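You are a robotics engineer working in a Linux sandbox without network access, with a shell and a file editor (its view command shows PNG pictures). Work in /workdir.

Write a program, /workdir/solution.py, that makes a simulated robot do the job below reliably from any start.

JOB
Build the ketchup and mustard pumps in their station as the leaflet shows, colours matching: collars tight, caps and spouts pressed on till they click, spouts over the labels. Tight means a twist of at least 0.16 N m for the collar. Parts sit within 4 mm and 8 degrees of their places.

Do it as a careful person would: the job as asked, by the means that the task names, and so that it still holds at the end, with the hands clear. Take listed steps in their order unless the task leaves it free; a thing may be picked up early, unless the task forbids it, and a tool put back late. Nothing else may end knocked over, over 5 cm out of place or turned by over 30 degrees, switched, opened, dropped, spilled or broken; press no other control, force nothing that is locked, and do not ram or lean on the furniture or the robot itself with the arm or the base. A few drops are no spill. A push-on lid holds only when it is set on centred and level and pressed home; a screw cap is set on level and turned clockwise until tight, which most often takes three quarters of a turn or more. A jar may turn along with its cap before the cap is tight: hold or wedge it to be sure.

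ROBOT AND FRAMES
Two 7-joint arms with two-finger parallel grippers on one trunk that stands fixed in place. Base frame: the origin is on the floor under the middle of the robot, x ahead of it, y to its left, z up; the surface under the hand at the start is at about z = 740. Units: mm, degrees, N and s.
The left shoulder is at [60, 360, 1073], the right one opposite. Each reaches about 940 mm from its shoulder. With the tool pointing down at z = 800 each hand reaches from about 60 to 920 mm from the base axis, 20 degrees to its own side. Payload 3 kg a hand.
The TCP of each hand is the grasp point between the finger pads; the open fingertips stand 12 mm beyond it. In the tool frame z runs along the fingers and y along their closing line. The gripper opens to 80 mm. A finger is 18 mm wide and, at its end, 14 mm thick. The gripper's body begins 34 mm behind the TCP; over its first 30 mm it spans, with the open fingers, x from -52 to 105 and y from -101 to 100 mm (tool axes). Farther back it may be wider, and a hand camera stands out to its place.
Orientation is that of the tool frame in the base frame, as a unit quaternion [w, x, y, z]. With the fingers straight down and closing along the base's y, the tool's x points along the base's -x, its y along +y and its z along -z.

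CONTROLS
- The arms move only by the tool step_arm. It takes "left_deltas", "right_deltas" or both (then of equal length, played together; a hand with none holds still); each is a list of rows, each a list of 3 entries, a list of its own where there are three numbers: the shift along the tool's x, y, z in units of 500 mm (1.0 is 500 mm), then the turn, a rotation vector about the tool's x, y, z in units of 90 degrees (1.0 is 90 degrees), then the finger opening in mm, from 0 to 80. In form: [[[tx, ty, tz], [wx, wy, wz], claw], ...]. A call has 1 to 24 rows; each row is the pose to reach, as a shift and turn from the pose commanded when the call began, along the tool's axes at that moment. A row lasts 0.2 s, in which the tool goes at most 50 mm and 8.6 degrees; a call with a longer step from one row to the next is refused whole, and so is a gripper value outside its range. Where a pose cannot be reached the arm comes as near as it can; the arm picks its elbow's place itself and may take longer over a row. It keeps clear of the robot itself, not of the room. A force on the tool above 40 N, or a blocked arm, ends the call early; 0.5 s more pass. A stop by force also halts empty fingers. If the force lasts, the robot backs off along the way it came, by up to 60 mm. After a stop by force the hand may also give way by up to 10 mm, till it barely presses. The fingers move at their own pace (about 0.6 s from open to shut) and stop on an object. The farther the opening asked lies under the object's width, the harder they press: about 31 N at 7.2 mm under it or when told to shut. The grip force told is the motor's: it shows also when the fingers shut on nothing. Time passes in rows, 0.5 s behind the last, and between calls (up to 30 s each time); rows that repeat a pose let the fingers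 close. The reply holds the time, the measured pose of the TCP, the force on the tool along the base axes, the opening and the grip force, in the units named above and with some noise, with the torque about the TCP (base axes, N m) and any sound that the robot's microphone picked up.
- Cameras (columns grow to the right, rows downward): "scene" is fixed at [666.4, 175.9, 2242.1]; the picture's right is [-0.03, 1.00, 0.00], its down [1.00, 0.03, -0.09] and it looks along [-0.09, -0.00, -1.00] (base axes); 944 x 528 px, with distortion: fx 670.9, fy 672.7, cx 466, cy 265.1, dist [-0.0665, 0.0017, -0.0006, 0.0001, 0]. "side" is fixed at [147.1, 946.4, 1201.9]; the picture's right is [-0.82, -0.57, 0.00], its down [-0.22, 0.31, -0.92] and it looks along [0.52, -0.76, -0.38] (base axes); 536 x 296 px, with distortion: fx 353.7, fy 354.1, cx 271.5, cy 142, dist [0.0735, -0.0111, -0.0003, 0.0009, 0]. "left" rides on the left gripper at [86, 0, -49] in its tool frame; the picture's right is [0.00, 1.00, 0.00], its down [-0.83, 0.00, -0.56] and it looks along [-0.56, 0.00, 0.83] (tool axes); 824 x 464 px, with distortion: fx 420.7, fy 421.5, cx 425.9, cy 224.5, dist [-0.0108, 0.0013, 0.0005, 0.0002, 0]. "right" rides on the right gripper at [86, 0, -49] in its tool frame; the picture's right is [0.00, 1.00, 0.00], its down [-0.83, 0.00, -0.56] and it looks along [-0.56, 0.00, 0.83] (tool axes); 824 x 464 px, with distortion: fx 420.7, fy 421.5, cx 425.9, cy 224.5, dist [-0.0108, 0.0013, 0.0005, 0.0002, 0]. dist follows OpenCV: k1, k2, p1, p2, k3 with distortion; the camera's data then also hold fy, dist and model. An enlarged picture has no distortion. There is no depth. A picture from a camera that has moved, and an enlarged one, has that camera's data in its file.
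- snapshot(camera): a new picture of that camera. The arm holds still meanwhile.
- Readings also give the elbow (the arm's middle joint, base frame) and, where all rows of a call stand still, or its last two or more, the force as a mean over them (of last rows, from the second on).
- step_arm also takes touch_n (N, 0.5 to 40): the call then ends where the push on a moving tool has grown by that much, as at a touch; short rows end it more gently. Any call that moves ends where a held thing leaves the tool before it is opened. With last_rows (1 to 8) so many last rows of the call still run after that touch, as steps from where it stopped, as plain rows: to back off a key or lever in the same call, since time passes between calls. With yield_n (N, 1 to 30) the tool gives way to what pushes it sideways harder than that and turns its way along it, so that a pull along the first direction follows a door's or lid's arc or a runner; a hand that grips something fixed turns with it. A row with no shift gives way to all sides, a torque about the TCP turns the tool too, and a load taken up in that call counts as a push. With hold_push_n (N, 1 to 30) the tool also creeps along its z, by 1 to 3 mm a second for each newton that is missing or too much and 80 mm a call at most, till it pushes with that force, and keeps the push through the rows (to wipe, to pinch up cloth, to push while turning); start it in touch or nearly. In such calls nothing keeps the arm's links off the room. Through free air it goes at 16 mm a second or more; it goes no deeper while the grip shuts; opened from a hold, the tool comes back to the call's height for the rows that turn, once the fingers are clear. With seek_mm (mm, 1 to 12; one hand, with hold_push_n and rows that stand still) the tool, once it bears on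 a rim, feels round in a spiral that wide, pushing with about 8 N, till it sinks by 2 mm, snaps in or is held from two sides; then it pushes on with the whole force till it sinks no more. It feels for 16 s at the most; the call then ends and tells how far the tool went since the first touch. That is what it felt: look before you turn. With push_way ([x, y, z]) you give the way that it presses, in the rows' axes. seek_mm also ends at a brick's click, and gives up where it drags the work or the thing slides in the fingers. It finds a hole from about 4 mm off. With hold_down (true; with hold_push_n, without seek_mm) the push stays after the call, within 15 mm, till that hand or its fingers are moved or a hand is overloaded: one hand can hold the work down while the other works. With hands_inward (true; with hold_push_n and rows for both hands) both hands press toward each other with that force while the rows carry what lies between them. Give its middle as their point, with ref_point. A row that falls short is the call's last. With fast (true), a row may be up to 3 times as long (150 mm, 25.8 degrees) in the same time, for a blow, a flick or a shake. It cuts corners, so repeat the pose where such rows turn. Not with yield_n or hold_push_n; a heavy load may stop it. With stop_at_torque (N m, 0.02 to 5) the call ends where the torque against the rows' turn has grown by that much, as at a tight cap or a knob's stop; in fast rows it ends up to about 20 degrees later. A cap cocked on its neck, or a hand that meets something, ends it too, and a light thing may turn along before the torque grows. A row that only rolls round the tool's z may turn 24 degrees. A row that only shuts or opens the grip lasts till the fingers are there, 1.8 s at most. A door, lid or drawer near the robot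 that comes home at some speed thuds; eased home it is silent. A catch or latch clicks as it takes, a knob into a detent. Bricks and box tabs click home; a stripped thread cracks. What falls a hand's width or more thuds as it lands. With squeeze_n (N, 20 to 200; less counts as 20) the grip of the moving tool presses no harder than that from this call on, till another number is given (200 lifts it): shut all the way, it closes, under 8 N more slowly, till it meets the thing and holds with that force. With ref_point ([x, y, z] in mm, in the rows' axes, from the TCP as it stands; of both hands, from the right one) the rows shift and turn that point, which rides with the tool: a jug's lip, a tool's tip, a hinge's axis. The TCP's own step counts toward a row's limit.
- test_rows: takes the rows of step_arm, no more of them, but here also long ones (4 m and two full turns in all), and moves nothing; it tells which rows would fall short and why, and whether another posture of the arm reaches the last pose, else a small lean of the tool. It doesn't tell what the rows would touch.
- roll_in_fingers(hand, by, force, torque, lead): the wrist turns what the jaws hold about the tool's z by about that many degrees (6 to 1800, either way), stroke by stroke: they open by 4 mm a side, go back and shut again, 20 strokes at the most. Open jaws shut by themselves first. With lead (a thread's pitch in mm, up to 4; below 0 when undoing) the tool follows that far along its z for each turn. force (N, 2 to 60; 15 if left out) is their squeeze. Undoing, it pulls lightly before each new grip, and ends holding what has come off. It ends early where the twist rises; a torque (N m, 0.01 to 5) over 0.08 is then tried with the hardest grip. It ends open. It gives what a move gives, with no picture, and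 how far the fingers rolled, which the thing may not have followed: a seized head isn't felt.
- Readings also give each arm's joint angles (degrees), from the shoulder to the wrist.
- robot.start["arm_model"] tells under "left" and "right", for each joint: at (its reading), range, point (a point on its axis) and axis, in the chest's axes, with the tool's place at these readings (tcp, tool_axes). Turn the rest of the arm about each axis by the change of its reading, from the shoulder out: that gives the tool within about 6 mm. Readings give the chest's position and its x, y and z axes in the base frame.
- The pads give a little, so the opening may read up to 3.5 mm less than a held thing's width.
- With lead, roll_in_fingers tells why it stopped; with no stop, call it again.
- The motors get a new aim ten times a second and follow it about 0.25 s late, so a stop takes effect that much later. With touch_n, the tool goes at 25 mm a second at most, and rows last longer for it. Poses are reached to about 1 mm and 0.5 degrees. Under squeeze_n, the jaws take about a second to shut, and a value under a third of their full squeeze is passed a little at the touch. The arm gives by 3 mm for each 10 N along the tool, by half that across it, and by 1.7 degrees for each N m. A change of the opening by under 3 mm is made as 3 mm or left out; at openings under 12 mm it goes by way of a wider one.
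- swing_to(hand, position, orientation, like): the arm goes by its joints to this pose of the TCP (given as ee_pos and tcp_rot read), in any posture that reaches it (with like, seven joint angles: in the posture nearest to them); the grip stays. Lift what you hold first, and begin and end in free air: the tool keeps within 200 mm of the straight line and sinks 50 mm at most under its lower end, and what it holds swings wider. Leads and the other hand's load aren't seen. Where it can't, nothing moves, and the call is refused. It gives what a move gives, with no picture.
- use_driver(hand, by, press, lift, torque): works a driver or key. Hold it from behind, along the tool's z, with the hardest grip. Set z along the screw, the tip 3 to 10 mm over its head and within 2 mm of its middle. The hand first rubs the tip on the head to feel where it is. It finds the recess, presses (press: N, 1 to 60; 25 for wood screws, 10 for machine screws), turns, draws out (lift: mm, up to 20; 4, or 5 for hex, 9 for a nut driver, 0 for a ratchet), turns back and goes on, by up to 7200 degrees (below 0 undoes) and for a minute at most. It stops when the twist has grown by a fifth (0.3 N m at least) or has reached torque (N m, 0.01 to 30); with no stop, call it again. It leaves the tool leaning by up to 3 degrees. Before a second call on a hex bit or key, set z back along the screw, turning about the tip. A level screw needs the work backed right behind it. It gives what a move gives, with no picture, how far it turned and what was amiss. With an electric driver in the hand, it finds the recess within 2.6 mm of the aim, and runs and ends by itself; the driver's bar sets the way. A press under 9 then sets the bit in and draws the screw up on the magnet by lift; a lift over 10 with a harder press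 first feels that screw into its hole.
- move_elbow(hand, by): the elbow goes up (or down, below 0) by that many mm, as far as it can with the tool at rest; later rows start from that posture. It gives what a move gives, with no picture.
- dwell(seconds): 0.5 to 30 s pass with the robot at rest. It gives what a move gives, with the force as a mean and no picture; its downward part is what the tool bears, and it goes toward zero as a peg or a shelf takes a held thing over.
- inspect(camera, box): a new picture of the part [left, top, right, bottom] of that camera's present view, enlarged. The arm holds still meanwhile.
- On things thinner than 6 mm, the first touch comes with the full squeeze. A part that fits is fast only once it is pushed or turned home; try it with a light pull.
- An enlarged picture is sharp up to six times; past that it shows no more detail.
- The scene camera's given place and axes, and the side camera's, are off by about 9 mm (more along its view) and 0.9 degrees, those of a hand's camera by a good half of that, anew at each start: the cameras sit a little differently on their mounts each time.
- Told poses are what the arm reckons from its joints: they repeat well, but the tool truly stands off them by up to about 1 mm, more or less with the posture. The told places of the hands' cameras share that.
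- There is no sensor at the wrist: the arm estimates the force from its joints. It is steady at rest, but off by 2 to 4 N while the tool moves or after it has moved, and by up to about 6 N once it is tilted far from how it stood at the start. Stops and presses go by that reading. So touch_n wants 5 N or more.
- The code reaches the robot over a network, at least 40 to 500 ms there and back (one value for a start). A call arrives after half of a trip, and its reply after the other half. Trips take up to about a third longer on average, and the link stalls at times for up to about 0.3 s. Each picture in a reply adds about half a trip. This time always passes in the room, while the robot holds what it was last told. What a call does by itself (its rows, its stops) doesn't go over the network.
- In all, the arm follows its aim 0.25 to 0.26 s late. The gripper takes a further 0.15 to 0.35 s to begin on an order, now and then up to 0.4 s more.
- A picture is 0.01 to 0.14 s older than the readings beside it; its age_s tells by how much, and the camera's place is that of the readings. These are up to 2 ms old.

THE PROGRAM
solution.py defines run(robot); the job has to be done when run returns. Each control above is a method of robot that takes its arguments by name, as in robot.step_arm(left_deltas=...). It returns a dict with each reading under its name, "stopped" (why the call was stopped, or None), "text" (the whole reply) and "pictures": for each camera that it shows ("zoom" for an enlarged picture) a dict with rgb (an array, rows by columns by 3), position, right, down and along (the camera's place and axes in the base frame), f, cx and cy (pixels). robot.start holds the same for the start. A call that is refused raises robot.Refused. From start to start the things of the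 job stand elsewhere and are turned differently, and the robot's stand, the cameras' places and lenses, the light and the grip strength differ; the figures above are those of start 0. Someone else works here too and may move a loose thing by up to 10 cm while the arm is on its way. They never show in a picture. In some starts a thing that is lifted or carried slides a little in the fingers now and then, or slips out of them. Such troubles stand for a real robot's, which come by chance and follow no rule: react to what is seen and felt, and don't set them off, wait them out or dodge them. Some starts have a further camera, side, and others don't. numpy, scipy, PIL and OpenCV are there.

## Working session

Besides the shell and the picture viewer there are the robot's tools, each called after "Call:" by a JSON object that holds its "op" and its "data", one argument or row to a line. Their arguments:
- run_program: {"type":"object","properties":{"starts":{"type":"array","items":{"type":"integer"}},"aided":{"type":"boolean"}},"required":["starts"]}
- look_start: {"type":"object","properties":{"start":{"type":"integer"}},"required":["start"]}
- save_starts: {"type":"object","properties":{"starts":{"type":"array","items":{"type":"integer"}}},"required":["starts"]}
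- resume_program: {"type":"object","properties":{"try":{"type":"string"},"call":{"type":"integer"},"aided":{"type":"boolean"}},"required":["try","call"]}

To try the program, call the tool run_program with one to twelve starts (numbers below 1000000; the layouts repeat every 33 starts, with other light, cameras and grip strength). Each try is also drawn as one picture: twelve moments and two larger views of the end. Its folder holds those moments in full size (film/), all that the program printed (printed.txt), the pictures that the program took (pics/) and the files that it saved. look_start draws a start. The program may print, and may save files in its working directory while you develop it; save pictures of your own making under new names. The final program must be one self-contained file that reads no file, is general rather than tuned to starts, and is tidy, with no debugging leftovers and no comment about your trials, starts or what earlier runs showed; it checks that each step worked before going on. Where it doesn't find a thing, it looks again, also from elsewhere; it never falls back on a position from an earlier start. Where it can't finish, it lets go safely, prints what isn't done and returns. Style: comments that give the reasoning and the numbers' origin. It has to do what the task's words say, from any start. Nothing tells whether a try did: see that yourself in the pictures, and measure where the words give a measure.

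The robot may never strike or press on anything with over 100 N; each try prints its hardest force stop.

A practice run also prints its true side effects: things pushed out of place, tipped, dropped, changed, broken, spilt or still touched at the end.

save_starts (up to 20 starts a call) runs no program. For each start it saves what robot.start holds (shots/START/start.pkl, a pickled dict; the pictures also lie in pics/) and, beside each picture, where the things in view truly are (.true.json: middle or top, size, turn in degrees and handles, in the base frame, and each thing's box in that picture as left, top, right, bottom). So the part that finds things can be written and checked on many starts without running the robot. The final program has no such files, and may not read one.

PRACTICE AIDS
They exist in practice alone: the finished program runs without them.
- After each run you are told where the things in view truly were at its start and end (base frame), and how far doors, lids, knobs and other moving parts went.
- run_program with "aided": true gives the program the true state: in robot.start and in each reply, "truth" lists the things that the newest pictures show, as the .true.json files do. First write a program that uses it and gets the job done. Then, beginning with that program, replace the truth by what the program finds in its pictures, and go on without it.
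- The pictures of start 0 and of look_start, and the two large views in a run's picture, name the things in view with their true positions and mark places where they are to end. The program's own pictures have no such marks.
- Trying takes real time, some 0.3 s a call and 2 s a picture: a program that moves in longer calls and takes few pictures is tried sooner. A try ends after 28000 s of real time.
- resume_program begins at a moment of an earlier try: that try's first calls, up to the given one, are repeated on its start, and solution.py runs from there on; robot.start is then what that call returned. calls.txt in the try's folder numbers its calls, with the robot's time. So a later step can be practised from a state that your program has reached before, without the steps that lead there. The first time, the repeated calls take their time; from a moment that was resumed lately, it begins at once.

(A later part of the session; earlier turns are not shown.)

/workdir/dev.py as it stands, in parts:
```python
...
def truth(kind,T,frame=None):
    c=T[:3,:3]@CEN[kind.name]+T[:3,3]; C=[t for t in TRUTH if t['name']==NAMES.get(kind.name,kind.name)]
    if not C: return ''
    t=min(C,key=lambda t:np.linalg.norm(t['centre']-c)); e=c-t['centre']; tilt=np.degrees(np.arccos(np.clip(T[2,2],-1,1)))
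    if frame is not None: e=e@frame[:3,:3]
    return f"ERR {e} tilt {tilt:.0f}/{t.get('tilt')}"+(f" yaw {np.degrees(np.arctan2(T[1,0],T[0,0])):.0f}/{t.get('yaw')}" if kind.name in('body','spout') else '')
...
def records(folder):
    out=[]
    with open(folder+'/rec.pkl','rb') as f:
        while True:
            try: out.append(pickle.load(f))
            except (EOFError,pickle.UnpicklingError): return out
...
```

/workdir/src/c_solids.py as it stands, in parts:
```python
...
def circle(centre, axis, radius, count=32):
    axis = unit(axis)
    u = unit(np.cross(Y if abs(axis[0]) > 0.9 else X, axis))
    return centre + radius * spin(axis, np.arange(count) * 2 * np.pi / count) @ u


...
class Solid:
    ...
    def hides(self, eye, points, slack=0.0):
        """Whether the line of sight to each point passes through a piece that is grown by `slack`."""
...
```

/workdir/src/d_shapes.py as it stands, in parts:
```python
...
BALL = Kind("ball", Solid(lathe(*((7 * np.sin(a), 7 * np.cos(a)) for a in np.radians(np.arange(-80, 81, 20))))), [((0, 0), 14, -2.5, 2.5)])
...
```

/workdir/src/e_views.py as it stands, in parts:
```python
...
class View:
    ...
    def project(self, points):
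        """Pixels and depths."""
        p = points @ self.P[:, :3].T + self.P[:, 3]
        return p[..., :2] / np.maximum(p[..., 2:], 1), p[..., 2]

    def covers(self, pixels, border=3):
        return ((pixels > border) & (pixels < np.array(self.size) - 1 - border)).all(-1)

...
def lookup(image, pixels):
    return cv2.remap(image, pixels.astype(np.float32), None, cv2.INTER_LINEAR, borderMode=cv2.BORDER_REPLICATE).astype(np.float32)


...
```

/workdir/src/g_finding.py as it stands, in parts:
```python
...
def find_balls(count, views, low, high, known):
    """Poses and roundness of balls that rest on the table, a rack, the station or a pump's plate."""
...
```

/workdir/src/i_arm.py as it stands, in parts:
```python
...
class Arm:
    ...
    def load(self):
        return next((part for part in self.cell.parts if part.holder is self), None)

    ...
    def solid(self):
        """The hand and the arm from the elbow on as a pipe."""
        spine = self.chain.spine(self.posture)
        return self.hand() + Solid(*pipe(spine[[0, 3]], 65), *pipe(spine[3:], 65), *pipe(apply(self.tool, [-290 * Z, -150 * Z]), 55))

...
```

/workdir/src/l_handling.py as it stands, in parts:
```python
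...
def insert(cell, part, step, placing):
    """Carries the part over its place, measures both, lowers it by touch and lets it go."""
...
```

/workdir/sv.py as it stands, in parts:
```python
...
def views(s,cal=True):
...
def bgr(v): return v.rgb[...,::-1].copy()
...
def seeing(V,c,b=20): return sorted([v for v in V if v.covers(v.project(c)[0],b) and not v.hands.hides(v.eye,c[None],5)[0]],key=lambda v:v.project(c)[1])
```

```bash
cd /workdir; grep -vE "(swing_to|dwell|step_arm|turned|pump red|pump yellow)" runs/026_start11/log.txt | cut -c1-190 | head -170
```

```text
[80 97s] found red body [584.  562.2 794.1] [-85.2  22.1  47.4] 0.78 ERR [ 1.6 -0.2 -0.8] tilt 62/61 yaw -4/-4.0
[80 97s] found yellow body [ 720.5 -245.1  839.8] [ -1.   0. 100.] 0.98 ERR [ 0.8 -0.1 -0.7] tilt 1/0 yaw -90/-90.0
[80 97s] found red collar [527.  219.8 738.6] [ -0.5   0.6 100. ] 0.95 ERR [ 1.  -0.2 -1.4] tilt 0/0
[80 97s] found red spout [456.1 466.6 756.8] [ 82.4 -56.1  -7.8] 0.89 ERR [0.4 0.4 0.2] tilt 94/94 yaw -17/-31.0
[80 97s] found red cap [645.4 211.6 740.7] [-4.1  2.5 99.9] 0.79 ERR [ 1.  -0.1  0.6] tilt 3/0
[80 97s] found red plunger [687.9 245.7 753.2] [-32.3 -93.9 -11.8] 0.77 ERR [-0.2 -0.5 -0.2] tilt 97/96
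[80 97s] found yellow cap [602.4 -73.8 747.1] [-1.1 40.4 91.5] 0.95 ERR [ 0.3  0.6 -0.9] tilt 24/28
[80 97s] found yellow collar [ 551.6 -268.7  746.1] [ 1.   5.4 99.8] 0.94 ERR [ 0.7 -0.2 -1.9] tilt 3/0
[80 97s] found yellow spout [ 494.9 -166.7  765.2] [ 70.6  69.6 -13.2] 0.85 ERR [   3.9 -604.9    2.1] tilt 98/94 yaw 106/-31.0
[80 97s] found yellow plunger [ 558.6 -191.1  749.6] [ -0.2   0.8 100. ] 0.79 ERR [0.5 0.2 2.1] tilt 0/0
[80 97s] found steel spring [707.6 192.5 774.5] [ -2.5   0.8 100. ] 0.56 ERR [ 0.6 -0.5 -0.5] tilt 2/0
[80 97s] found steel spring [737.9 -53.1 775.2] [  3.9 -56.2 -82.6] 0.37 ERR [ 0.9 -0.1  0.2] tilt 146/34
[80 97s] found steel ball [ 810.4 -224.2  747. ] [  0.   0. 100.] 0.57 ERR [ 0.4 -0.2  0. ] tilt 0/0
[80 97s] found steel ball [776.9 206.1 747. ] [  0.   0. 100.] 0.53 ERR [0.9 1.1 0. ] tilt 0/0
[80 97s] found steel ball [ 479.1 -260.9  747. ] [  0.   0. 100.] 0.47 ERR [0.1 0.1 0. ] tilt 0/0
[80 97s] found steel ball [585.6 581.4 747. ] [  0.   0. 100.] 0.46 ERR [-240.4  179.4    0. ] tilt 0/0
[80 97s] PICK red body left cost 1.1 lean 32 rel 30 [-1.  17.  18.2] 0.8
[84 132s] measured red body [584.6 562.3 794.9] 0.89 moved 0.7 0.8 ERR [ 1.9 -0.3 -0.3] tilt 61/61 yaw -4/-4.0
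[87 134s] measured red body [584.6 562.2 795. ] 0.94 moved 0.6 0.6 ERR [ 2.  -0.3 -0.2] tilt 61/61 yaw -4/-4.0
[95 149s] held red body 0.78 change [-0.5  0.1 -1.1] [-2.5  0.  -1.1] before ERR [ 0.1 -1.1  0.6] tilt 0/0 yaw -13/-13.0 after ERR [-0.4  0.5 -0.6] tilt 3/0 yaw -13/-13.0
[98 156s] excess 1.7
[105 163s] PLACED red body  ERR [ 0.9 -1.   0.5] tilt 0/0 yaw -13/-13.0
[105 163s] PICK yellow body right cost 0.6 lean 0 rel 0 [ 0.  17.  16.5] 0.8
[110 174s] measured yellow body [ 720.3 -245.1  839.5] 0.87 moved 0.3 0.2 ERR [ 0.4 -0.2 -1. ] tilt 0/0 yaw -90/-90.0
[113 176s] measured yellow body [ 720.2 -245.   839.5] 0.93 moved 0.4 0.1 ERR [ 0.3  0.  -1. ] tilt 0/0 yaw -90/-90.0
[120 185s] held yellow body 0.83 change [-0.5  0.4 -0. ] [-0.6 -0.7 -0.7] before ERR [-0.1 -0.1  1.3] tilt 0/0 yaw -13/-13.0 after ERR [-1.   0.7  1.3] tilt 1/0 yaw -12/-13.0
[122 191s] excess -0.8
[129 198s] PLACED yellow body  ERR [0.6 0.6 0.5] tilt 0/0 yaw -13/-13.0
[129 198s] PICK steel ball left cost 0.8 lean 0 rel 0 [0.  0.  7.5] 0.8
[133 203s] measured steel ball [580.4 578.3 747. ] 0.02 moved 6.0 90.0 ERR [-245.6  176.3    0. ] tilt 0/0
[133 203s] PRINT red pump's barrel ball: the steel ball isn't where it was
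[136 207s] PICK steel ball left cost 0.9 lean 0 rel 0 [0.  0.  7.5] 0.8
[141 214s] measured steel ball [777.5 204.7 747. ] 0.22 moved 1.5 90.0 ERR [ 1.5 -0.3  0. ] tilt 0/0
[141 214s] PRINT red pump's barrel ball: the steel ball isn't where it was
[144 218s] PICK steel ball right cost 1.2 lean 6 rel 6 [-0.  -0.8  7.5] 0.8
[148 224s] measured steel ball [ 810.3 -226.7  747. ] 0.27 moved 2.5 90.0 ERR [ 0.3 -2.7  0. ] tilt 0/0
[151 227s] measured steel ball [ 809.4 -224.1  747. ] 0.52 moved 1.0 90.0 ERR [-0.6 -0.1  0. ] tilt 0/0
[151 227s] PRINT red pump's barrel ball: the steel ball lies otherwise than it seemed from afar
[154 231s] PICK steel ball right cost 1.2 lean 6 rel 6 [0.8 0.  7.5] 0.8
[158 235s] measured steel ball [ 811.2 -226.5  747. ] 0.32 moved 3.0 0.0 ERR [ 1.2 -2.5  0. ] tilt 0/0
[161 237s] measured steel ball [ 809.4 -224.4  747. ] 0.51 moved 0.2 0.0 ERR [-0.6 -0.4  0. ] tilt 0/0
[174 255s] excess -0.5
[181 262s] PLACED steel ball heard: thud ERR [0.4 2.  0. ] tilt 0/106
[181 262s] PICK steel ball right cost 1.1 lean 0 rel 0 [0.  0.  7.5] 0.8
[185 267s] measured steel ball [ 479.7 -260.9  747. ] 0.26 moved 0.6 90.0 ERR [0.7 0.1 0. ] tilt 0/0
[188 269s] measured steel ball [ 479.4 -260.8  747. ] 0.69 moved 0.4 90.0 ERR [0.4 0.2 0. ] tilt 0/0
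[200 287s] excess -0.4
[207 293s] PLACED steel ball heard: thud ERR [ 0.7  2.  -0.6] tilt 0/138
[207 293s] PICK steel spring left cost 0.1 lean 0 rel 0 [ 0.   0.  14.2] 0.8
[212 303s] measured steel spring [706.9 195.8 779.7] 0.77 moved 5.8 9.5 ERR [-0.1  2.8  4.7] tilt 1/0
[215 305s] measured steel spring [706.7 197.8 780.2] 0.82 moved 7.5 16.7 ERR [-0.3  4.8  5.2] tilt 3/0
[222 316s] held steel spring 0.25 change [-0.5  0.  -0.9] [-0.8 -0.9 -0.2] before ERR [ 5.7  0.4 -5.5] tilt 0/0 after ERR [ 5.3  0.4 -6.3] tilt 1/0
[227 321s] excess 34.1
[228 331s] excess after seek -7.2
[235 337s] PLACED steel spring  ERR [2.3 1.7 0.9] tilt 0/0
[235 337s] PICK steel spring right cost 2.1 lean 28 rel 120 [  1.   -3.6 -18.7] 0.8
[240 347s] measured steel spring [736.4 -53.  779.8] 0.61 moved 4.8 10.3 ERR [-0.6  0.   4.8] tilt 149/34
[243 349s] measured steel spring [736.2 -52.7 778.8] 0.58 moved 4.0 8.5 ERR [-0.8  0.3  3.8] tilt 149/34
[250 359s] held steel spring 0.33 change [ 0.7 -0.  -0.2] [-0.1 -0.5 -1. ] before ERR [ 1.4  0.5 -3.4] tilt 0/3 after ERR [ 2.1  0.5 -3.6] tilt 1/3
[255 366s] excess -1.1
[262 373s] PLACED steel spring  ERR [1.  0.9 0.9] tilt 0/0
[262 373s] PICK red plunger left cost 6.7 lean 8 rel 105 [-0.  -5.8  3.2] 0.8
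[267 384s] measured red plunger [688.3 246.7 756.3] 0.78 moved 2.7 5.0 ERR [ 0.3  1.  -0.3] tilt 102/96
[270 387s] measured red plunger [688.5 247.6 751.9] 0.89 moved 8.3 3.5 ERR [ 0.4  1.6 -2.6] tilt 98/96
[276 395s] held red plunger 0.75 change [-0.5  0.4  1. ] [-0.   5.2  1.2] before ERR [-0.8 -0.5 -0.9] tilt 98/97 after ERR [-1.4 -0.3  0.7] tilt 93/97
[276 395s] HANDOVER red plunger rel 0 [ 0.  0. 48.]
[281 405s] measured red plunger [ 624.1   -2.2 1031.7] 0.44 moved 2.5 2.4 ERR [ 0.4  1.4 -1.6] tilt 57/59
[281 405s] PRINT red pump's plunger: the red plunger isn't where it was
[283 406s] held red plunger 0.8 change [-0.1  0.4 -0.5] [ 0.   0.9 -0.2] before ERR [-1.6 -0.5  0.4] tilt 56/59 after ERR [-1.7  0.   0. ] tilt 56/59
[283 406s] HANDOVER red plunger rel 0 [ 0.  0. 48.]
[289 417s] measured red plunger [ 623.7   -2.7 1032.1] 0.46 moved 2.1 2.9 ERR [-0.1  1.7 -1.6] tilt 57/60
[292 420s] measured red plunger [ 623.6   -2.  1031.9] 0.56 moved 2.5 3.4 ERR [-0.1  1.2 -2.1] tilt 58/60
[301 434s] held red plunger 0.72 change [-0.1  0.   0.1] [-0.2 -0.1 -0. ] before ERR [-1.5  0.4  2.8] tilt 0/1 after ERR [-1.6  0.5  2.9] tilt 1/1
[306 440s] excess -3.0
[313 446s] PLACED red plunger  ERR [1.7 1.5 0.6] tilt 0/0
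[313 446s] PICK yellow plunger right cost 0.3 lean 0 rel 0 [ 0.  0. 48.] 0.8
[317 452s] measured yellow plunger [ 558.6 -191.1  747.7] 0.79 moved 2.0 2.4 ERR [-0.2  0.2  0.2] tilt 1/0
[320 454s] measured yellow plunger [ 559.3 -190.9  746.2] 0.88 moved 3.5 4.1 ERR [ 0.4  0.3 -1.3] tilt 1/0
[327 463s] held yellow plunger 0.33 change [-0.3  0.   0.6] [-0.4 -2.2 -0.1] before ERR [-0.2  0.5  1.8] tilt 0/0 after ERR [-0.8  0.6  2.4] tilt 2/0
[332 469s] excess -1.6
[339 476s] PLACED yellow plunger  ERR [1.2 0.7 0. ] tilt 0/0
[339 476s] PICK red collar left cost 1.0 lean 0 rel 0 [ 0.  0. 23.] 0.8
[344 484s] measured red collar [527.9 219.3 736.9] 0.83 moved 3.3 1.7 ERR [ 1.8 -0.5 -3.1] tilt 2/0
[347 487s] measured red collar [527.6 219.7 738.2] 0.91 moved 1.9 2.9 ERR [ 1.3 -0.1 -1.8] tilt 2/0
[354 496s] held red collar 0.74 change [-1.2  0.3  1.3] [-0.4  1.7  0.6] before ERR [-0.7 -0.2 -0.3] tilt 0/0 after ERR [-1.9  0.1  1. ] tilt 1/0
[359 503s] excess 0.1
[366 509s] PLACED red collar  ERR [ 1.1  1.9 -0. ] tilt 0/0
[366 509s] SCREW left 80 lean 45 [-1.1  0.9 18.2] 2.4
[438 708s] SCREWED ERR [-0.3  1.5  0.4] tilt 0/0
[438 708s] PICK yellow collar right cost 1.2 lean 0 rel 0 [ 0.  0. 23.] 0.8
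[442 714s] measured yellow collar [ 552.8 -267.6  743.4] 0.84 moved 2.9 2.3 ERR [ 1.6  0.2 -4.6] tilt 1/0
[445 716s] measured yellow collar [ 552.8 -267.6  743.4] 0.46 moved 2.9 2.3 ERR [-19.4 -90.8  -4.6] tilt 1/0
[450 723s] PRINT yellow pump's collar: the right hand got no hold of the yellow collar
[453 727s] PICK yellow collar right cost 1.2 lean 0 rel 0 [ 0.  0. 23.] 0.8
[457 732s] measured yellow collar [ 552.6 -267.8  743.4] 0.0 moved 0.0 0.0 ERR [-19.4 -90.8  -4.6] tilt 0/0
[457 732s] PRINT yellow pump's collar: the yellow collar isn't where it was
[479 760s] found yellow collar [ 573.6 -177.1  746. ] [-3.4  2.1 99.9] 0.96 ERR [ 1.3  0.1 -2. ] tilt 2/0
[479 760s] found steel ball [ 672.1 -305.6  755. ] [  0.   0. 100.] 0.31 ERR [ -47.9 -366.6   -8. ] tilt 0/138
[479 760s] found steel ball [ 525.7 -151.6  755. ] [  0.   0. 100.] 0.27 ERR [ -66.3 -241.6   -8. ] tilt 0/102
[479 760s] PICK yellow collar right cost 1.2 lean 0 rel 0 [ 0.  0. 23.] 0.8
[483 771s] measured yellow collar [ 574.1 -176.8  744. ] 0.84 moved 2.2 2.6 ERR [ 2.   0.1 -4. ] tilt 1/0
[486 774s] measured yellow collar [ 573.4 -176.8  745.2] 0.9 moved 0.9 1.3 ERR [ 1.4  0.1 -2.8] tilt 1/0
[493 784s] held yellow collar 0.83 change [-1.2  0.1 -0.4] [-0.2  0.2  0.3] before ERR [-0.5  0.3  3. ] tilt 0/0 after ERR [-1.8  0.4  2.7] tilt 1/0
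[498 791s] excess -0.7
[505 798s] PLACED yellow collar  ERR [ 0.8  1.2 -0.5] tilt 0/0
[505 798s] SCREW left 60 lean 45 [-0.7  1.2 18.2] 2.9
[594 1044s] SCREWED ERR [-0.2  2.3 -0.4] tilt 0/0
[594 1044s] PICK red cap left cost 0.1 lean 0 rel 0 [ 0.  0. 13.] 0.8
[598 1051s] measured red cap [645.3 211.7 739.3] 0.85 moved 1.4 2.7 ERR [ 1.2 -0.  -0.7] tilt 2/0
[601 1053s] measured red cap [645.1 211.7 738.7] 0.92 moved 2.0 3.3 ERR [ 1.2 -0.4 -1.3] tilt 1/0
[608 1065s] held red cap 0.48 change [-0.5  0.  -0.7] [-0.1  1.1  0.1] before ERR [-0.6  0.1  0.5] tilt 0/0 after ERR [-1.1  0.1 -0.3] tilt 1/0
[614 1071s] excess 1.9
[615 1074s] excess after press -0.0
[617 1077s] PRINT red pump's cap: the left arm fell short
[620 1080s] PICK yellow cap right cost 0.7 lean 9 rel 15 [ 0.   0.  15.5] 0.8
[625 1088s] measured yellow cap [601.7 -73.4 743.8] 0.87 moved 3.4 4.1 ERR [-0.3  1.7 -4.5] tilt 28/27
[628 1091s] measured yellow cap [601.8 -74.5 747.8] 0.93 moved 1.1 6.2 ERR [-0.4  0.6 -0.5] tilt 27/27
[628 1091s] PRINT yellow pump's cap: the yellow cap lies otherwise than it seemed from afar
[631 1094s] PICK yellow cap right cost 0.8 lean 12 rel 30 [ 0.   0.  15.5] 0.8
[635 1099s] measured yellow cap [603.2 -72.6 744.2] 0.89 moved 4.7 3.8 ERR [ 1.   2.3 -3.9] tilt 26/27
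[638 1101s] measured yellow cap [601.7 -74.4 748.4] 0.93 moved 0.2 3.7 ERR [-0.4  0.4  0.3] tilt 26/27
[645 1111s] held yellow cap 0.58 change [-2.4 -0.   3.1] [ 0.1  2.9 -0.2] before ERR [-0.1  0.8 -1.1] tilt 0/2 after ERR [-2.5  0.8  2. ] tilt 3/2
[645 1111s] PRINT yellow pump's cap: the yellow pump isn't where it was
[648 1113s] held yellow cap 0.6 change [-2.6 -0.   3. ] [0.1 0.9 0.1] before ERR [-2.2 -0.1  3.1] tilt 0/1 after ERR [-4.8 -0.1  6. ] tilt 1/1
[648 1113s] PRINT yellow pump's cap: the yellow pump isn't where it was
[651 1115s] held yellow cap 0.62 change [-2.4  0.   2. ] [ 0.1  0.1 -0.1] before ERR [-4.6  0.1  5.2] tilt 0/2 after ERR [-7.   0.1  7.2] tilt 0/2
[651 1115s] PRINT yellow pump's cap: the yellow pump isn't where it was
[654 1118s] held yellow cap 0.53 change [-0.3  0.  -0.2] [ 0.1 -1.5 -0.1] before ERR [-7.8 -0.1  7.3] tilt 0/2 after ERR [-8.1 -0.1  7.2] tilt 2/2
[654 1118s] PRINT yellow pump's cap: the yellow pump isn't where it was
[657 1121s] held yellow cap 0.55 change [ 0.9  0.  -2.4] [ 0. -4. -0.] before ERR [-7.9 -0.4  7.6] tilt 0/1 after ERR [-7.  -0.3  5.2] tilt 4/1
[657 1121s] PRINT yellow pump's cap: the yellow pump isn't where it was
[660 1123s] held yellow cap 0.57 change [0.1 0.  1.3] [0.  2.4 0. ] before ERR [-6.6  0.8  4.5] tilt 0/3 after ERR [-6.5  0.8  5.8] tilt 2/3
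[666 1130s] excess 10.1
[667 1147s] excess after seek 9.9
[667 1147s] PRINT yellow pump's cap: the yellow cap didn't go in
[671 1153s] held yellow cap 0.61 change [ 1.1 -0.  -2.2] [ 0.2 -4.6 -0.4] before ERR [-7.3 -0.   6.3] tilt 0/1 after ERR [-6.2 -0.   4.1] tilt 5/1
[671 1153s] PRINT yellow pump's cap: the yellow pump isn't where it was
[672 1156s] PRINT Not done: yellow pump's cap, red pump's outlet ball, yellow pump's outlet ball, red pump's spout, yellow pump's spout
[672 1156s] real 2334 s, cpu 80 s, rss 267 MB
```

```bash
cd /workdir; ls runs/026_start10; ls runs/026_start10/pics | wc -l; ls -l --time-style=full-iso runs/026_start10/pics | sed -n '200,216p' | awk '{print $7,$9}'; sed -n '612,622p' runs/026_start10/calls.txt | cut -c1-200; python - <<'E'
import dev,collections,numpy as np
np.set_printoptions(precision=3,suppress=True,linewidth=170)
R=dev.records('runs/026_start10')
c=collections.Counter(r[0] for r in R); print(c)
t=collections.Counter(); last=0
for n,k,r in R:
    if isinstance(r,dict) and 'time' in r: t[n]+=r['time']-last; last=r['time']
print(t)
for i in range(616,621):
    n,k,r=R[i]; print(i,n,{a:(b if 'deltas' not in a else (len(b),b[0],b[-1])) for a,b in k.items()}); print(r['text'][:900] if i in(616,618) else r['left_ee_pos'])
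E
```

```text
calls.txt
film
film.png
log.txt
pics
printed.txt
rec.pkl
solution.py
302
00:00:00.000000000 448_right.json
00:00:00.000000000 448_right.png
00:00:00.000000000 451_right.json
00:00:00.000000000 451_right.png
00:00:00.000000000 541_right.json
00:00:00.000000000 541_right.png
00:00:00.000000000 547_left.json
00:00:00.000000000 547_left.png
00:00:00.000000000 550_left.json
00:00:00.000000000 550_left.png
00:00:00.000000000 557_left.json
00:00:00.000000000 557_left.png
00:00:00.000000000 561_left.json
00:00:00.000000000 561_left.png
00:00:00.000000000 567_left.json
00:00:00.000000000 567_left.png
00:00:00.000000000 570_left.json
612 1085.8 s step_arm
613 1086.6 s step_arm
614 1089.2 s step_arm
615 1091.6 s step_arm
616 1092.6 s step_arm
617 1093.6 s step_arm
618 1094.6 s step_arm
619 1095.8 s step_arm
620 1099.1 s swing_to
621 1102.0 s swing_to
622 1103.4 s step_arm
Counter({'step_arm': 365, 'dwell': 147, 'snapshot': 147, 'swing_to': 118, 'start': 1})
Counter({'step_arm': 746.7000000000002, 'swing_to': 405.19999999999993, 'dwell': 161.8999999999999, 'start': 0.0})
616 step_arm {'left_deltas': (10, [[0.0, 0.0, 0.0], [0.0, 0.0, 0.0], 0.0], [[0.0, 0.0, 0.0], [0.0, 0.0, 0.0], 0.0]), 'hold_push_n': 30, 'push_way': [0.0025327154712937562, -0.005984446748861175, 0.9999788856585393]}
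time: 1089.2
left_ee_pos: [710.2, 48.2, 907.2]
left_tcp_rot: [0.004, -0.011, 1.0, 0.002]
left_force: [-4.1, 5.5, 29.5]
left_mean force: [-3.36, 4.73, 26.47]
left_ft_torque: [0.12, 0.01, -0.04]
left_finger_gap: 34.5
left_finger_force: 37.7
left_joint angles: [18.8, 40.9, 8.9, 83.4, -7.6, 56.0, 31.1]
left_elbow: [310.0, 261.0, 1257.9]
right_ee_pos: [339.2, -399.9, 1120.6]
right_tcp_rot: [0.001, 0.0, 1.0, 0.001]
right_force: [0.2, 1.0, 0.5]
right_mean force: [0.19, 1.01, 0.48]
right_ft_torque: [0.01, 0.03, 0.05]
right_finger_gap: 49.2
right_finger_force: 0.1
right_joint angles: [-3.3, -52.1, -3.9, 154.9, -3.0, 77.1, -5.1]
right_elbow: [-139.1, -353.9, 1331.9]
left joints allow a turn about the tool's z of: [260.0, -110.0]
chest position: [-0.7, 0.1, 1072.9]
chest axes: [[1.0, 0.0, 0.0008], [0.0, 1.0, -0.0001], [-0.0008, 0.0001, 1.0]]
heard: snap
617 step_arm {'left_deltas': (2, [[0.0, 0.0, 0.0], [0.0, 0.0, 0.0], 43.0], [[0.0, 0.0, 0.0], [0.0, 0.0, 0.0], 43.0])}
[710.8, 47.7, 907.4]
618 step_arm {'left_deltas': (2, [[-5.239121492195409e-11, -2.2761369677937183e-11, -0.055000000000092995], [0.0, 0.0, 0.0], 43.0], [[-1.0478288459125906e-10, -4.5522739355874366e-11, -0.11000000000018599], [0.0, 0.0, 0.0], 43.0])}
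time: 1092.6
left_ee_pos: [707.5, 48.3, 943.8]
left_tcp_rot: [0.001, -0.012, 1.0, 0.005]
left_force: [1.1, 0.0, -2.0]
left_ft_torque: [-0.03, 0.06, -0.18]
left_finger_gap: 42.6
left_finger_force: 0.0
left_joint angles: [18.8, 37.9, 9.1, 82.7, -7.1, 60.2, 30.9]
left_elbow: [299.9, 263.9, 1272.0]
right_ee_pos: [340.1, -399.9, 1120.2]
right_tcp_rot: [0.001, 0.0, 1.0, 0.001]
right_force: [-0.3, 1.2, 0.0]
right_ft_torque: [-0.08, -0.04, -0.17]
right_finger_gap: 49.2
right_finger_force: 0.0
right_joint angles: [-3.3, -52.1, -3.9, 154.9, -3.0, 77.1, -5.1]
right_elbow: [-139.1, -353.9, 1331.9]
left joints allow a turn about the tool's z of: [260.0, -100.0]
chest position: [0.2, -0.1, 1073.0]
chest axes: [[1.0, 0.0, -0.0001], [0.0, 1.0, 0.0], [0.0001, 0.0, 1.0]]
619 step_arm {'left_deltas': (2, [[0.0, 0.0, 0.0], [0.0, 0.0, 0.0], 43.0], [[0.0, 0.0, 0.0], [0.0, 0.0, 0.0], 43.0])}
[707.6, 48.1, 944.1]
620 step_arm {'left_deltas': (2, [[-1.9931121642002836e-11, 5.868656671736971e-11, -0.04000000000015007], [0.0, 0.0, 0.0], 43.0], [[-3.986269803135656e-11, 1.1737313343473942e-10, -0.08000000000030036], [0.0, 0.0, 0.0], 43.0])}
[707.6, 47.3, 983.5]
```

```bash
cd /workdir; cat sv.py t_world.py t_find.py mods.py tf.sh tl.py; ls tmp | head -80 | tr '\n' ' '; ls runs | tr '\n' ' '
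```

```text
import mods,dev,numpy as np,cv2,pickle,time,sys
from mont import mont
import tl
G=mods.load(); globals().update({k:v for k,v in G.items() if not k.startswith('__')})
np.set_printoptions(precision=1,suppress=True,linewidth=170); cv2.setNumThreads(1)
def toolof(r,h): return pose(Rotation.from_quat(np.roll(r[h+'_tcp_rot'],-1)).as_matrix(),r[h+'_ee_pos'])
def folder(s):
    import glob; return [f for f in sorted(glob.glob(f'runs/*_start{s}')) if f.split('/')[1][:3] in SURVEYS][-1]
SURVEYS=['024','025','026']
def views(s,cal=True):
    rec=dev.records(folder(s)); cell=Cell(SimpleNamespace(start=rec[0][2])); out=[]; A={a.side:a for a in cell.arms}
    if cal:
        for a,c in zip(cell.arms,pickle.load(open(f'tmp/cal{s}.pkl','rb'))): a.camera,a.offsets=c
    for n,k,r in rec:
        if isinstance(r,str): continue
        if 'left_ee_pos' in r: cell.reading=r
        if n=='snapshot' and k['camera']!='scene':
            a=A[k['camera']]; out.append(View(dev.unpack(r)['pictures'][a.side],a,fingers(a.gap).at(a.tool)))
    return out
def bgr(v): return v.rgb[...,::-1].copy()
def ortho(v,z,x=(380,1100),y=(-760,860),res=2,img=None):
    H=v.P@np.array([[0,res,x[0]],[res,0,y[0]],[0,0,z],[0,0,1]])
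    return cv2.warpPerspective(bgr(v) if img is None else img,H,(int((y[1]-y[0])/res),int((x[1]-x[0])/res)),flags=cv2.INTER_LINEAR|cv2.WARP_INVERSE_MAP)
def overlay(v,kind,T,shade=None,size=110,zoom=2,known=Solid()):
    pts,_=outline(v,kind.shown.at(T),1.5); c=v.project(apply(T,kind.shown.skin(5).mean(0)))[0]
    ext=max(np.ptp(v.project(pts)[0],axis=0).max()*1.25,40) if len(pts) else 60; k=size*zoom/ext
    M=np.array([[k,0,size*zoom/2-k*c[0]],[0,k,size*zoom/2-k*c[1]]])
    src=bgr(v) if shade is None else cv2.cvtColor(v.shade(shade,T[:3,3]),cv2.COLOR_GRAY2BGR)
    im=cv2.warpAffine(src,M,(size*zoom,)*2,flags=cv2.INTER_CUBIC)
    if len(pts):
        hid=known.hides(v.eye,pts,-0.5)|v.hands.hides(v.eye,pts,1.5)
        for p,h in zip(v.project(pts)[0]@M[:,:2].T+M[:,2],hid): cv2.circle(im,(int(p[0]*8),int(p[1]*8)),6,(255,0,255) if h else (0,255,0),-1,cv2.LINE_AA,3)
    return im
def seeing(V,c,b=20): return sorted([v for v in V if v.covers(v.project(c)[0],b) and not v.hands.hides(v.eye,c[None],5)[0]],key=lambda v:v.project(c)[1])
"""survey results of recorded tours -> tmp/world{s}.pkl"""
from sv import *
from t_find import rep
for s in map(int,sys.argv[1:]):
    V=views(s); cell=V[0].arm.cell; out=[]; t=time.time()
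    G['calibrate']=lambda *a:None; G['truth']=lambda k,T:(k,T); G['log']=lambda *a:out.append(rep(s,*a[-1],a[-2]))
    cell.survey(V); print(s,*out,'MISSING',*[str(p) for p in cell.parts if p.pose is None],'%.0f'%(time.time()-t))
    pickle.dump((cell.room.pieces,cell.station,[p.pose for p in cell.parts],cell.low,cell.high),open(f'tmp/world{s}.pkl','wb'))
from sv import *
NAMES={'body':'pump body','ball':'valve ball','cap':'plunger cap'}
CEN={'body':(0,0,-33.5),'ball':(0,0,0),'spring':(0,0,0),'plunger':(0,0,37.5),'collar':(0,0,9),'cap':(0,0,11),'spout':(0,-25.5,25.5)}
def rep(s,kind,T,share):
    c=apply(T,CEN[kind.name]); C=[t for t in tl.truth(s) if t['name']==NAMES.get(kind.name,kind.name)]
    t=min(C,key=lambda t:np.linalg.norm(t['centre']-c)); e=c-t['centre']; tilt=angle_between(T[:3,2],Z); dt=(tilt-t['tilt'])*(kind is not BALL)
    if kind is SPRING: dt=min(dt,180-tilt-t['tilt'],key=abs)
    dy=wrap(heading(T[:,0])-t['yaw']) if kind in(BODY,SPOUT) else 0
    if np.linalg.norm(e)>40 and kind is SPOUT: return f'?{share:.2f}'
    bad=np.linalg.norm(e)>4 or abs(dt)>9 or abs(dy)>7
    return f'{kind.name} {share:.2f} !!{np.linalg.norm(e):.0f} dt{dt:.0f} dy{dy:.0f} at {c.round()}' if bad else f'{kind.name[:2]}{share*100:.0f}'
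if __name__=='__main__':
  for s in map(int,sys.argv[1:]):
    V=views(s); t=time.time(); out=[]
    lo,hi,F=find_furniture(V,(350,-850),(1250,900)); S=find_station(V,lo,hi)
    tr=[x for x in tl.truth(s) if x['name']=='sauce station'][0]
    out.append(f"table {lo} {hi} station {S[:2,3]-tr['centre'][:2]} {wrap(heading(S[:,0])-tr['yaw']):.1f} t{time.time()-t:.0f}")
    known=F+STATION.at(S)+Solid(box((0,2000),(-2000,2000),(700,TABLE)))
    g=Grid((lo[0]-20,lo[1],742),(965,hi[1],880),4); fl=[]
    for wanted,shades in(([BODY],COLOURS),([SPOUT,PLUNGER,COLLAR,CAP],COLOURS),([SPRING]*2,['steel'])):
        for c in shades:
            f=find_parts(wanted,c,V,g,known); fl+=f; out+=[rep(s,*x) for x in f]+[f'MISSING {c} {len(wanted)-len(f)}']*(len(f)<len(wanted))
            for k,T,_ in f: known+=k.solid.at(T)
        out.append(f't{time.time()-t:.0f}')
    f=find_balls(5,V,lo,(955,hi[1]),known); out+=[rep(s,*x) for x in f]; out.append(f't{time.time()-t:.0f}')
    print(s,' '.join(out[1:]))
import glob,os
def load(upto='z'):
    g={'__name__':'sol'}
    for f in sorted(glob.glob('/workdir/src/*.py')):
        if os.path.basename(f)[0]<=upto: exec(compile(open(f).read(),f,'exec'),g)
    return g
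python t_world.py $1 > tmp/o1 &  python t_world.py $2 > tmp/o2; wait; cat tmp/o1 tmp/o2 | sed 's/table.*station/st/; s/ dt-\?0 dy-\?0//g; s/ dy0//g; s/  */ /g'
import json,glob
def truth(s):
    T={}
    for f in glob.glob(f'shots/{s}/pics/*.true.json'):
        for t in json.load(open(f))['things']:
            T[(t['name'],tuple(t['centre']))]=t
    return [T[k] for k in sorted(T)]
HB.pkl a.png b11.pkl b17.pkl ba.py ba2.py c1 c2 cal.pkl cal0.pkl cal1.pkl cal10.pkl cal11.pkl cal12.pkl cal13.pkl cal14.pkl cal16.pkl cal17.pkl cal2.pkl cal22.pkl cal23.pkl cal3.pkl cal4.pkl cal5.pkl cal6.pkl cal7.pkl cal8.pkl cal9.pkl m.png m1.png m2.png m4.png m9.png main.py o1 o2 p1.py p2.py p3.py p4.py v1.py v2.py v3.py v4.py world0.pkl world1.pkl world10.pkl world11.pkl world12.pkl world13.pkl world14.pkl world16.pkl world17.pkl world2.pkl world22.pkl world23.pkl world3.pkl world4.pkl world5.pkl world6.pkl world7.pkl world8.pkl world9.pkl 003_start0 004_start0 005_start0 005_start3 005_start7 006_start3 007_start3 008_start3 009_start3 010_start3 011_start3 012_start3 013_start3 014_start3 015_start3 016_start3 017_start3 018_start3 019_start3 020_start3 021_start3 022_start3 023_start3 024_start0 024_start1 024_start10 024_start2 024_start3 024_start4 024_start5 024_start6 024_start7 024_start8 024_start9 025_start11 025_start12 025_start13 025_start14 025_start16 025_start17 025_start22 025_start23 025_start6 026_start10 026_start11 026_start6 
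```

```bash
cd /workdir; sed -i "s/SURVEYS=\['024','025','026'\]/SURVEYS=['024','025']/" sv.py; cat mont.py; cat t_plan.py | head -20; cat > tmp/bc.py <<'E'
import sys; sys.path.insert(0,'.')
from sv import *
def world(s):
    V=views(s); cell=V[0].arm.cell
    room,cell.station,P,cell.low,cell.high=pickle.load(open(f'tmp/world{s}.pkl','rb')); cell.room=Solid(*room)
    for p,T in zip(cell.parts,P): p.pose=None if p.kind is BALL else T
    return V,cell
def crop(v,c,half=16,n=64):
    p,d=v.project(c); k=n/(2*half*v.K[0,0]/d)
    return cv2.warpAffine(bgr(v),np.array([[k,0,n/2-k*p[0]],[0,k,n/2-k*p[1]]]),(n,n),flags=cv2.INTER_CUBIC)
if __name__=='__main__':
  rows=[]
  for s in map(int,sys.argv[1:]):
    V,cell=world(s); known=cell.solid(); tr=[np.array(t['centre'],float) for t in tl.truth(s) if t['name']=='valve ball']
    for _,T,sc in find_balls(6,V,cell.low,cell.high,known):
        c=T[:3,3]; ok=min(np.linalg.norm(c-t) for t in tr)<6
        vs=[v for v in seeing(V,c) if not known.hides(v.eye,c[None],-1)[0]][:8]
        ims=[crop(v,c) for v in vs]+[np.zeros((64,64,3),np.uint8)]*(8-len(vs)); r=np.hstack(ims)
        cv2.putText(r,f'{s} {sc:.2f}',(2,12),0,0.45,(0,255,0) if ok else (0,0,255),1); rows.append(r)
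  h=(len(rows)+1)//2; rows+=[rows[0]*0]*(2*h-len(rows))
  cv2.imwrite('tmp/m.png',np.hstack([np.vstack(rows[:h]),np.zeros((64*h,10,3),np.uint8),np.vstack(rows[h:])]))
E
time python tmp/bc.py 0 1 2 6 13
```

```text
import sys, cv2, numpy as np
def mont(files, out, cols=2, scale=1.0, crop=None):
    ims=[]
    for f in files:
        im=cv2.imread(f) if isinstance(f,str) else f
        if crop: im=im[crop[1]:crop[3],crop[0]:crop[2]]
        im=cv2.resize(im,None,fx=scale,fy=scale,interpolation=cv2.INTER_CUBIC if scale>1 else cv2.INTER_AREA)
        if isinstance(f,str): cv2.putText(im,f[-28:],(3,12),0,0.4,(0,255,255),1)
        ims.append(im)
    h=max(i.shape[0] for i in ims); w=max(i.shape[1] for i in ims)
    rows=(len(ims)+cols-1)//cols
    M=np.zeros((rows*h,cols*w,3),np.uint8)
    for k,i in enumerate(ims):
        M[k//cols*h:k//cols*h+i.shape[0],k%cols*w:k%cols*w+i.shape[1]]=i
    cv2.imwrite(out,M)
if __name__=='__main__':
    mont(sys.argv[4:],sys.argv[1],int(sys.argv[2]),float(sys.argv[3]))
from sv import *
st=dev.records(folder(0))[0][2]
def world(s):
    cell=Cell(SimpleNamespace(start=st)); room,cell.station,P,cell.low,cell.high=pickle.load(open(f'tmp/world{s}.pkl','rb')); cell.room=Solid(*room)
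    for p,T in zip(cell.parts,P): p.pose=None if T is None else rested(p.kind,T@turn(Z,heading(T[2])+90) if p.kind.round else T,8)
    return cell
if __name__=='__main__':
  for s in map(int,sys.argv[1:]):
    cell=world(s); out=[]
    for step in leaflet_steps():
        c=[p for p in cell.parts if p.kind is step.kind and not p.built and p.shade in(step.colour,'steel') and p.pose is not None]
        if not c: continue
        part=max(c,key=lambda p:p.pose[1,3]*(1 if step.colour=='red' else -1)); t=time.time(); P=Planner(cell,part,step); plan=P.picking()
        txt=part.kind.name[:2]
        if plan is None: txt+=f' NONE{part.pose[:3,3].round()}'
        else:
            pl=P.placing(plan.arm,plan.grasp); txt+=f' {plan.arm.side[0]}{lean_of(part.pose@plan.grasp.tool):.0f}'
            a,g=plan.arm,plan.grasp; txt+='!'*(plan.least<0)
            while not pl:
                m=P.handing_over(a,g); txt+='>H' if m else '>STUCK'
real	0m38.951s
user	0m38.797s
sys	0m0.208s
```

View /workdir/tmp/m.png

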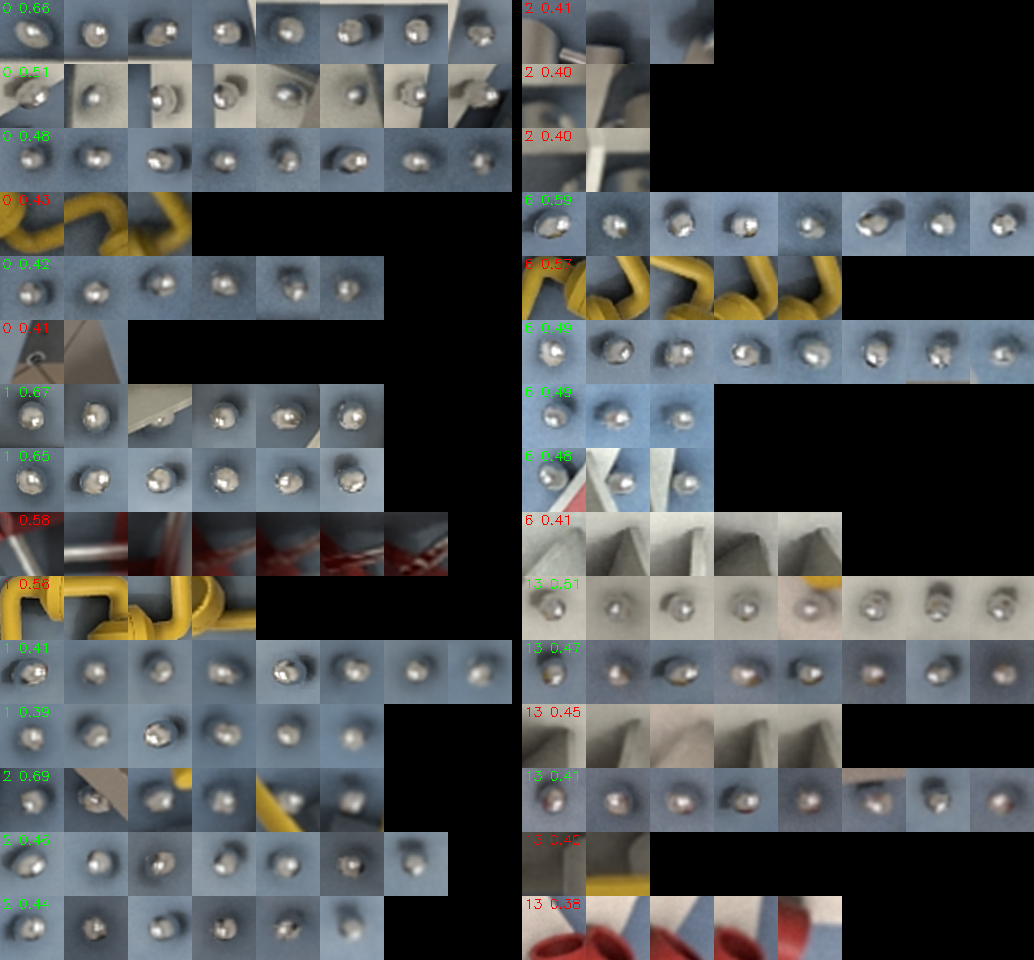

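```bash
cd /workdir; cat > tmp/bd.py <<'E'
import sys; sys.path.insert(0,'.'); sys.path.insert(0,'tmp')
from bc import *
def patches(V,c,known):
    out=[]
    for v in V:
        ring=circle(np.zeros(3),c-v.eye,1); rim=c+7*ring
        clear=v.covers(v.project(rim)[0],12)&~v.hands.hides(v.eye,rim,2)&~known.hides(v.eye,rim,-1)
        if clear.sum()>20:
            g=np.mgrid[-14:14.1:0.5,-14:14.1:0.5]; P=c+g[0][...,None]*ring[0]+g[1][...,None]*ring[8]
            out.append((lookup(v.rgb,v.project(P)[0]).astype(np.uint8),clear,np.linalg.norm(c-v.eye)))
    return out
for s in map(int,sys.argv[1:]):
    V,cell=world(s); known=cell.solid(); tr=[np.array(t['centre'],float) for t in tl.truth(s) if t['name']=='valve ball']; D=[]
    for _,T,sc in find_balls(30,V,cell.low,cell.high,known):
        c=T[:3,3]; e=min(np.linalg.norm(c-t) for t in tr)
        D.append((s,c,e,sc,patches(V,c,known)))
    print(s,len(tr),[(round(d[3],2),round(d[2],1),len(d[4])) for d in D if d[2]<8],len(D),[t for t in tr if min(np.linalg.norm(d[1]-t) for d in D)>=8])
    pickle.dump(D,open(f'tmp/balls{s}.pkl','wb'))
E
(python tmp/bd.py 0 1 2 3 4 5 6 7 8 9 > tmp/o1 & python tmp/bd.py 10 11 12 13 14 16 17 22 23 > tmp/o2; wait); cat tmp/o1 tmp/o2 | sed 's/np.float64//g'
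```

```text
0 4 [((0.66), (0.4), 8), ((0.51), (0.8), 9), ((0.48), (0.7), 8), ((0.42), (2.9), 6)] 30 []
1 4 [((0.67), (0.5), 5), ((0.65), (0.1), 6), ((0.41), (0.2), 8), ((0.39), (1.1), 7)] 30 []
2 4 [((0.69), (0.9), 7), ((0.46), (1.1), 9), ((0.44), (0.4), 6), ((0.37), (3.6), 3)] 30 []
3 4 [((0.51), (0.5), 7), ((0.49), (0.6), 10), ((0.48), (0.1), 7), ((0.46), (0.1), 9)] 30 []
4 4 [((0.57), (0.7), 9), ((0.53), (1.1), 8), ((0.52), (1.0), 6), ((0.41), (0.5), 12)] 30 []
5 4 [((0.48), (1.1), 7), ((0.45), (1.8), 5), ((0.41), (1.0), 4), ((0.4), (3.2), 3)] 30 []
6 4 [((0.59), (0.3), 13), ((0.49), (0.9), 9), ((0.49), (1.0), 3), ((0.48), (3.3), 3)] 30 []
7 4 [((0.66), (0.9), 5), ((0.6), (0.1), 6), ((0.58), (0.7), 7), ((0.58), (0.2), 6)] 30 []
8 4 [((0.52), (0.9), 9), ((0.49), (1.2), 6), ((0.48), (0.3), 6), ((0.43), (0.7), 7)] 30 []
9 4 [((0.64), (0.3), 6), ((0.52), (0.3), 6), ((0.5), (0.6), 7), ((0.47), (0.2), 6)] 30 []
10 4 [((0.48), (1.0), 10), ((0.47), (1.1), 6), ((0.45), (0.4), 6), ((0.44), (2.1), 8)] 30 []
11 4 [((0.57), (1.3), 12), ((0.57), (1.0), 11), ((0.55), (0.5), 11), ((0.45), (0.2), 13)] 30 []
12 4 [((0.6), (1.0), 12), ((0.52), (1.1), 11), ((0.47), (0.5), 15), ((0.43), (1.5), 13)] 30 []
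13 4 [((0.51), (0.7), 12), ((0.47), (0.2), 14), ((0.41), (0.6), 15), ((0.37), (2.6), 13)] 30 []
14 4 [((0.59), (1.5), 13), ((0.57), (1.0), 11), ((0.51), (1.9), 12), ((0.47), (1.4), 7)] 30 []
16 4 [((0.56), (1.2), 11), ((0.46), (1.6), 12), ((0.43), (2.1), 8), ((0.4), (2.0), 6)] 30 []
17 4 [((0.59), (1.0), 8), ((0.57), (1.7), 8), ((0.49), (0.9), 8), ((0.39), (0.4), 10)] 30 []
22 4 [((0.62), (0.7), 12), ((0.56), (0.7), 12), ((0.55), (1.0), 13), ((0.48), (1.5), 12)] 30 []
23 4 [((0.61), (0.8), 6), ((0.53), (0.6), 14), ((0.45), (1.1), 12), ((0.23), (6.6), 11)] 30 []
```

```bash
cd /workdir; cat > tmp/be.py <<'E'
import pickle,glob,numpy as np,cv2
np.set_printoptions(precision=2,suppress=True,linewidth=170)
D=[d for f in sorted(glob.glob('tmp/balls*.pkl')) for d in pickle.load(open(f,'rb'))]
g=np.mgrid[-14:14.1:0.5,-14:14.1:0.5]; r=np.hypot(*g)
ramp=lambda v,a,b:np.clip((v-a)/(b-a),0,1)
def feats(p,clear,d):
    p=p.astype(np.float32); lo=p.min(2); 
    out=[]
    for rad in (2.5,3.5,5):
        k=(abs(r-rad)<0.3)[28-11:28+12,28-11:28+12].astype(np.uint8)
        peak=(lo-cv2.dilate(lo,k))/(lo+20); out.append(peak[r<5].max())
    m=p[r<5]; sat=np.mean(np.ptp(m,axis=1)/(m.max(1)+12)); out.append(sat)
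    return out
rows=[]
for s,c,e,sc,P in D:
    F=np.array([feats(*p) for p in P]); n=len(P)
    rows.append((s,e<8,sc,n,*(ramp(F[:,:3],0.02,0.15).sum(0)/(n+1)),F[:,3].mean(),*c))
R=np.array(rows); T=R[R[:,1]==1]; Fa=R[R[:,1]==0]
for k,nm in ((2,'round'),(4,'g2.5'),(5,'g3.5'),(6,'g5'),(7,'sat')):
    print(nm,np.percentile(T[:,k],[0,3,10,50,90,100]),np.percentile(Fa[:,k],[0,10,50,90,99,100]))
for k in 4,5,6:
  sc=lambda A:np.sqrt(A[:,2]*A[:,k])
  print(np.sort(sc(T))[:8],np.sort(sc(Fa))[-12:])
k=5
print(np.c_[T,sc(T)][np.argsort(sc(T))[:6]]); print(np.c_[Fa,sc(Fa)][np.argsort(-sc(Fa))[:12]])
E
python tmp/be.py
```

```text
round [0.23 0.37 0.41 0.49 0.6  0.69] [0.22 0.24 0.28 0.36 0.47 0.58]
g2.5 [0.36 0.5  0.64 0.84 0.91 0.93] [0.   0.   0.   0.04 0.25 0.67]
g3.5 [0.56 0.74 0.83 0.89 0.93 0.94] [0.   0.   0.   0.05 0.26 0.67]
g5 [0.4  0.75 0.83 0.88 0.93 0.94] [0.   0.   0.   0.04 0.26 0.67]
sat [0.03 0.05 0.05 0.07 0.12 0.15] [0.02 0.09 0.16 0.26 0.53 0.67]
[0.44 0.46 0.47 0.5  0.51 0.51 0.51 0.55] [0.24 0.24 0.25 0.25 0.25 0.26 0.26 0.27 0.28 0.29 0.31 0.4 ]
[0.44 0.53 0.55 0.57 0.58 0.59 0.59 0.59] [0.24 0.25 0.25 0.26 0.26 0.27 0.27 0.29 0.31 0.32 0.36 0.4 ]
[0.44 0.48 0.53 0.55 0.57 0.58 0.59 0.59] [0.25 0.25 0.26 0.26 0.27 0.28 0.29 0.3  0.31 0.32 0.35 0.4 ]
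[[  23.      1.      0.23   11.      0.84    0.84    0.84    0.08  756.9  -284.77  755.      0.44]
 [   2.      1.      0.37    3.      0.72    0.75    0.75    0.06  858.52  552.29  747.      0.53]
 [   5.      1.      0.4     3.      0.62    0.75    0.75    0.12  643.15 -511.23  747.      0.55]
 [   5.      1.      0.41    4.      0.64    0.8     0.8     0.14  536.44   98.21  747.      0.57]
 [   1.      1.      0.39    7.      0.81    0.88    0.88    0.06  477.92  169.77  747.      0.58]
 [  13.      1.      0.37   13.      0.84    0.93    0.93    0.07  525.4   138.85  747.      0.59]]
[[  12.      0.      0.24    2.      0.67    0.67    0.67    0.11  712.17  559.77  747.      0.4 ]
 [   0.      0.      0.41    2.      0.16    0.31    0.18    0.09  440.15 -273.15  747.      0.36]
 [   5.      0.      0.3     2.      0.22    0.33    0.33    0.25  439.21 -271.96  747.      0.32]
 [   7.      0.      0.29    2.      0.33    0.33    0.33    0.14  438.46  -38.94  747.      0.31]
 [   2.      0.      0.32    6.      0.05    0.26    0.37    0.13  830.42  392.58  755.      0.29]
 [   5.      0.      0.3     3.      0.26    0.25    0.2     0.1   439.52   95.79  747.      0.27]
 [   4.      0.      0.3     3.      0.21    0.24    0.21    0.11  440.98   96.92  747.      0.27]
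 [   5.      0.      0.26    3.      0.25    0.27    0.25    0.22  438.17 -412.94  747.      0.26]
 [   9.      0.      0.28    8.      0.26    0.24    0.09    0.33  784.17  208.48  755.      0.26]
 [   0.      0.      0.32    6.      0.1     0.2     0.05    0.52  460.12  -75.27  747.      0.25]
 [   5.      0.      0.25    3.      0.18    0.25    0.27    0.15  438.48 -310.54  747.      0.25]
 [   1.      0.      0.3     4.      0.2     0.2     0.2     0.16  438.79 -416.85  747.      0.24]]
```

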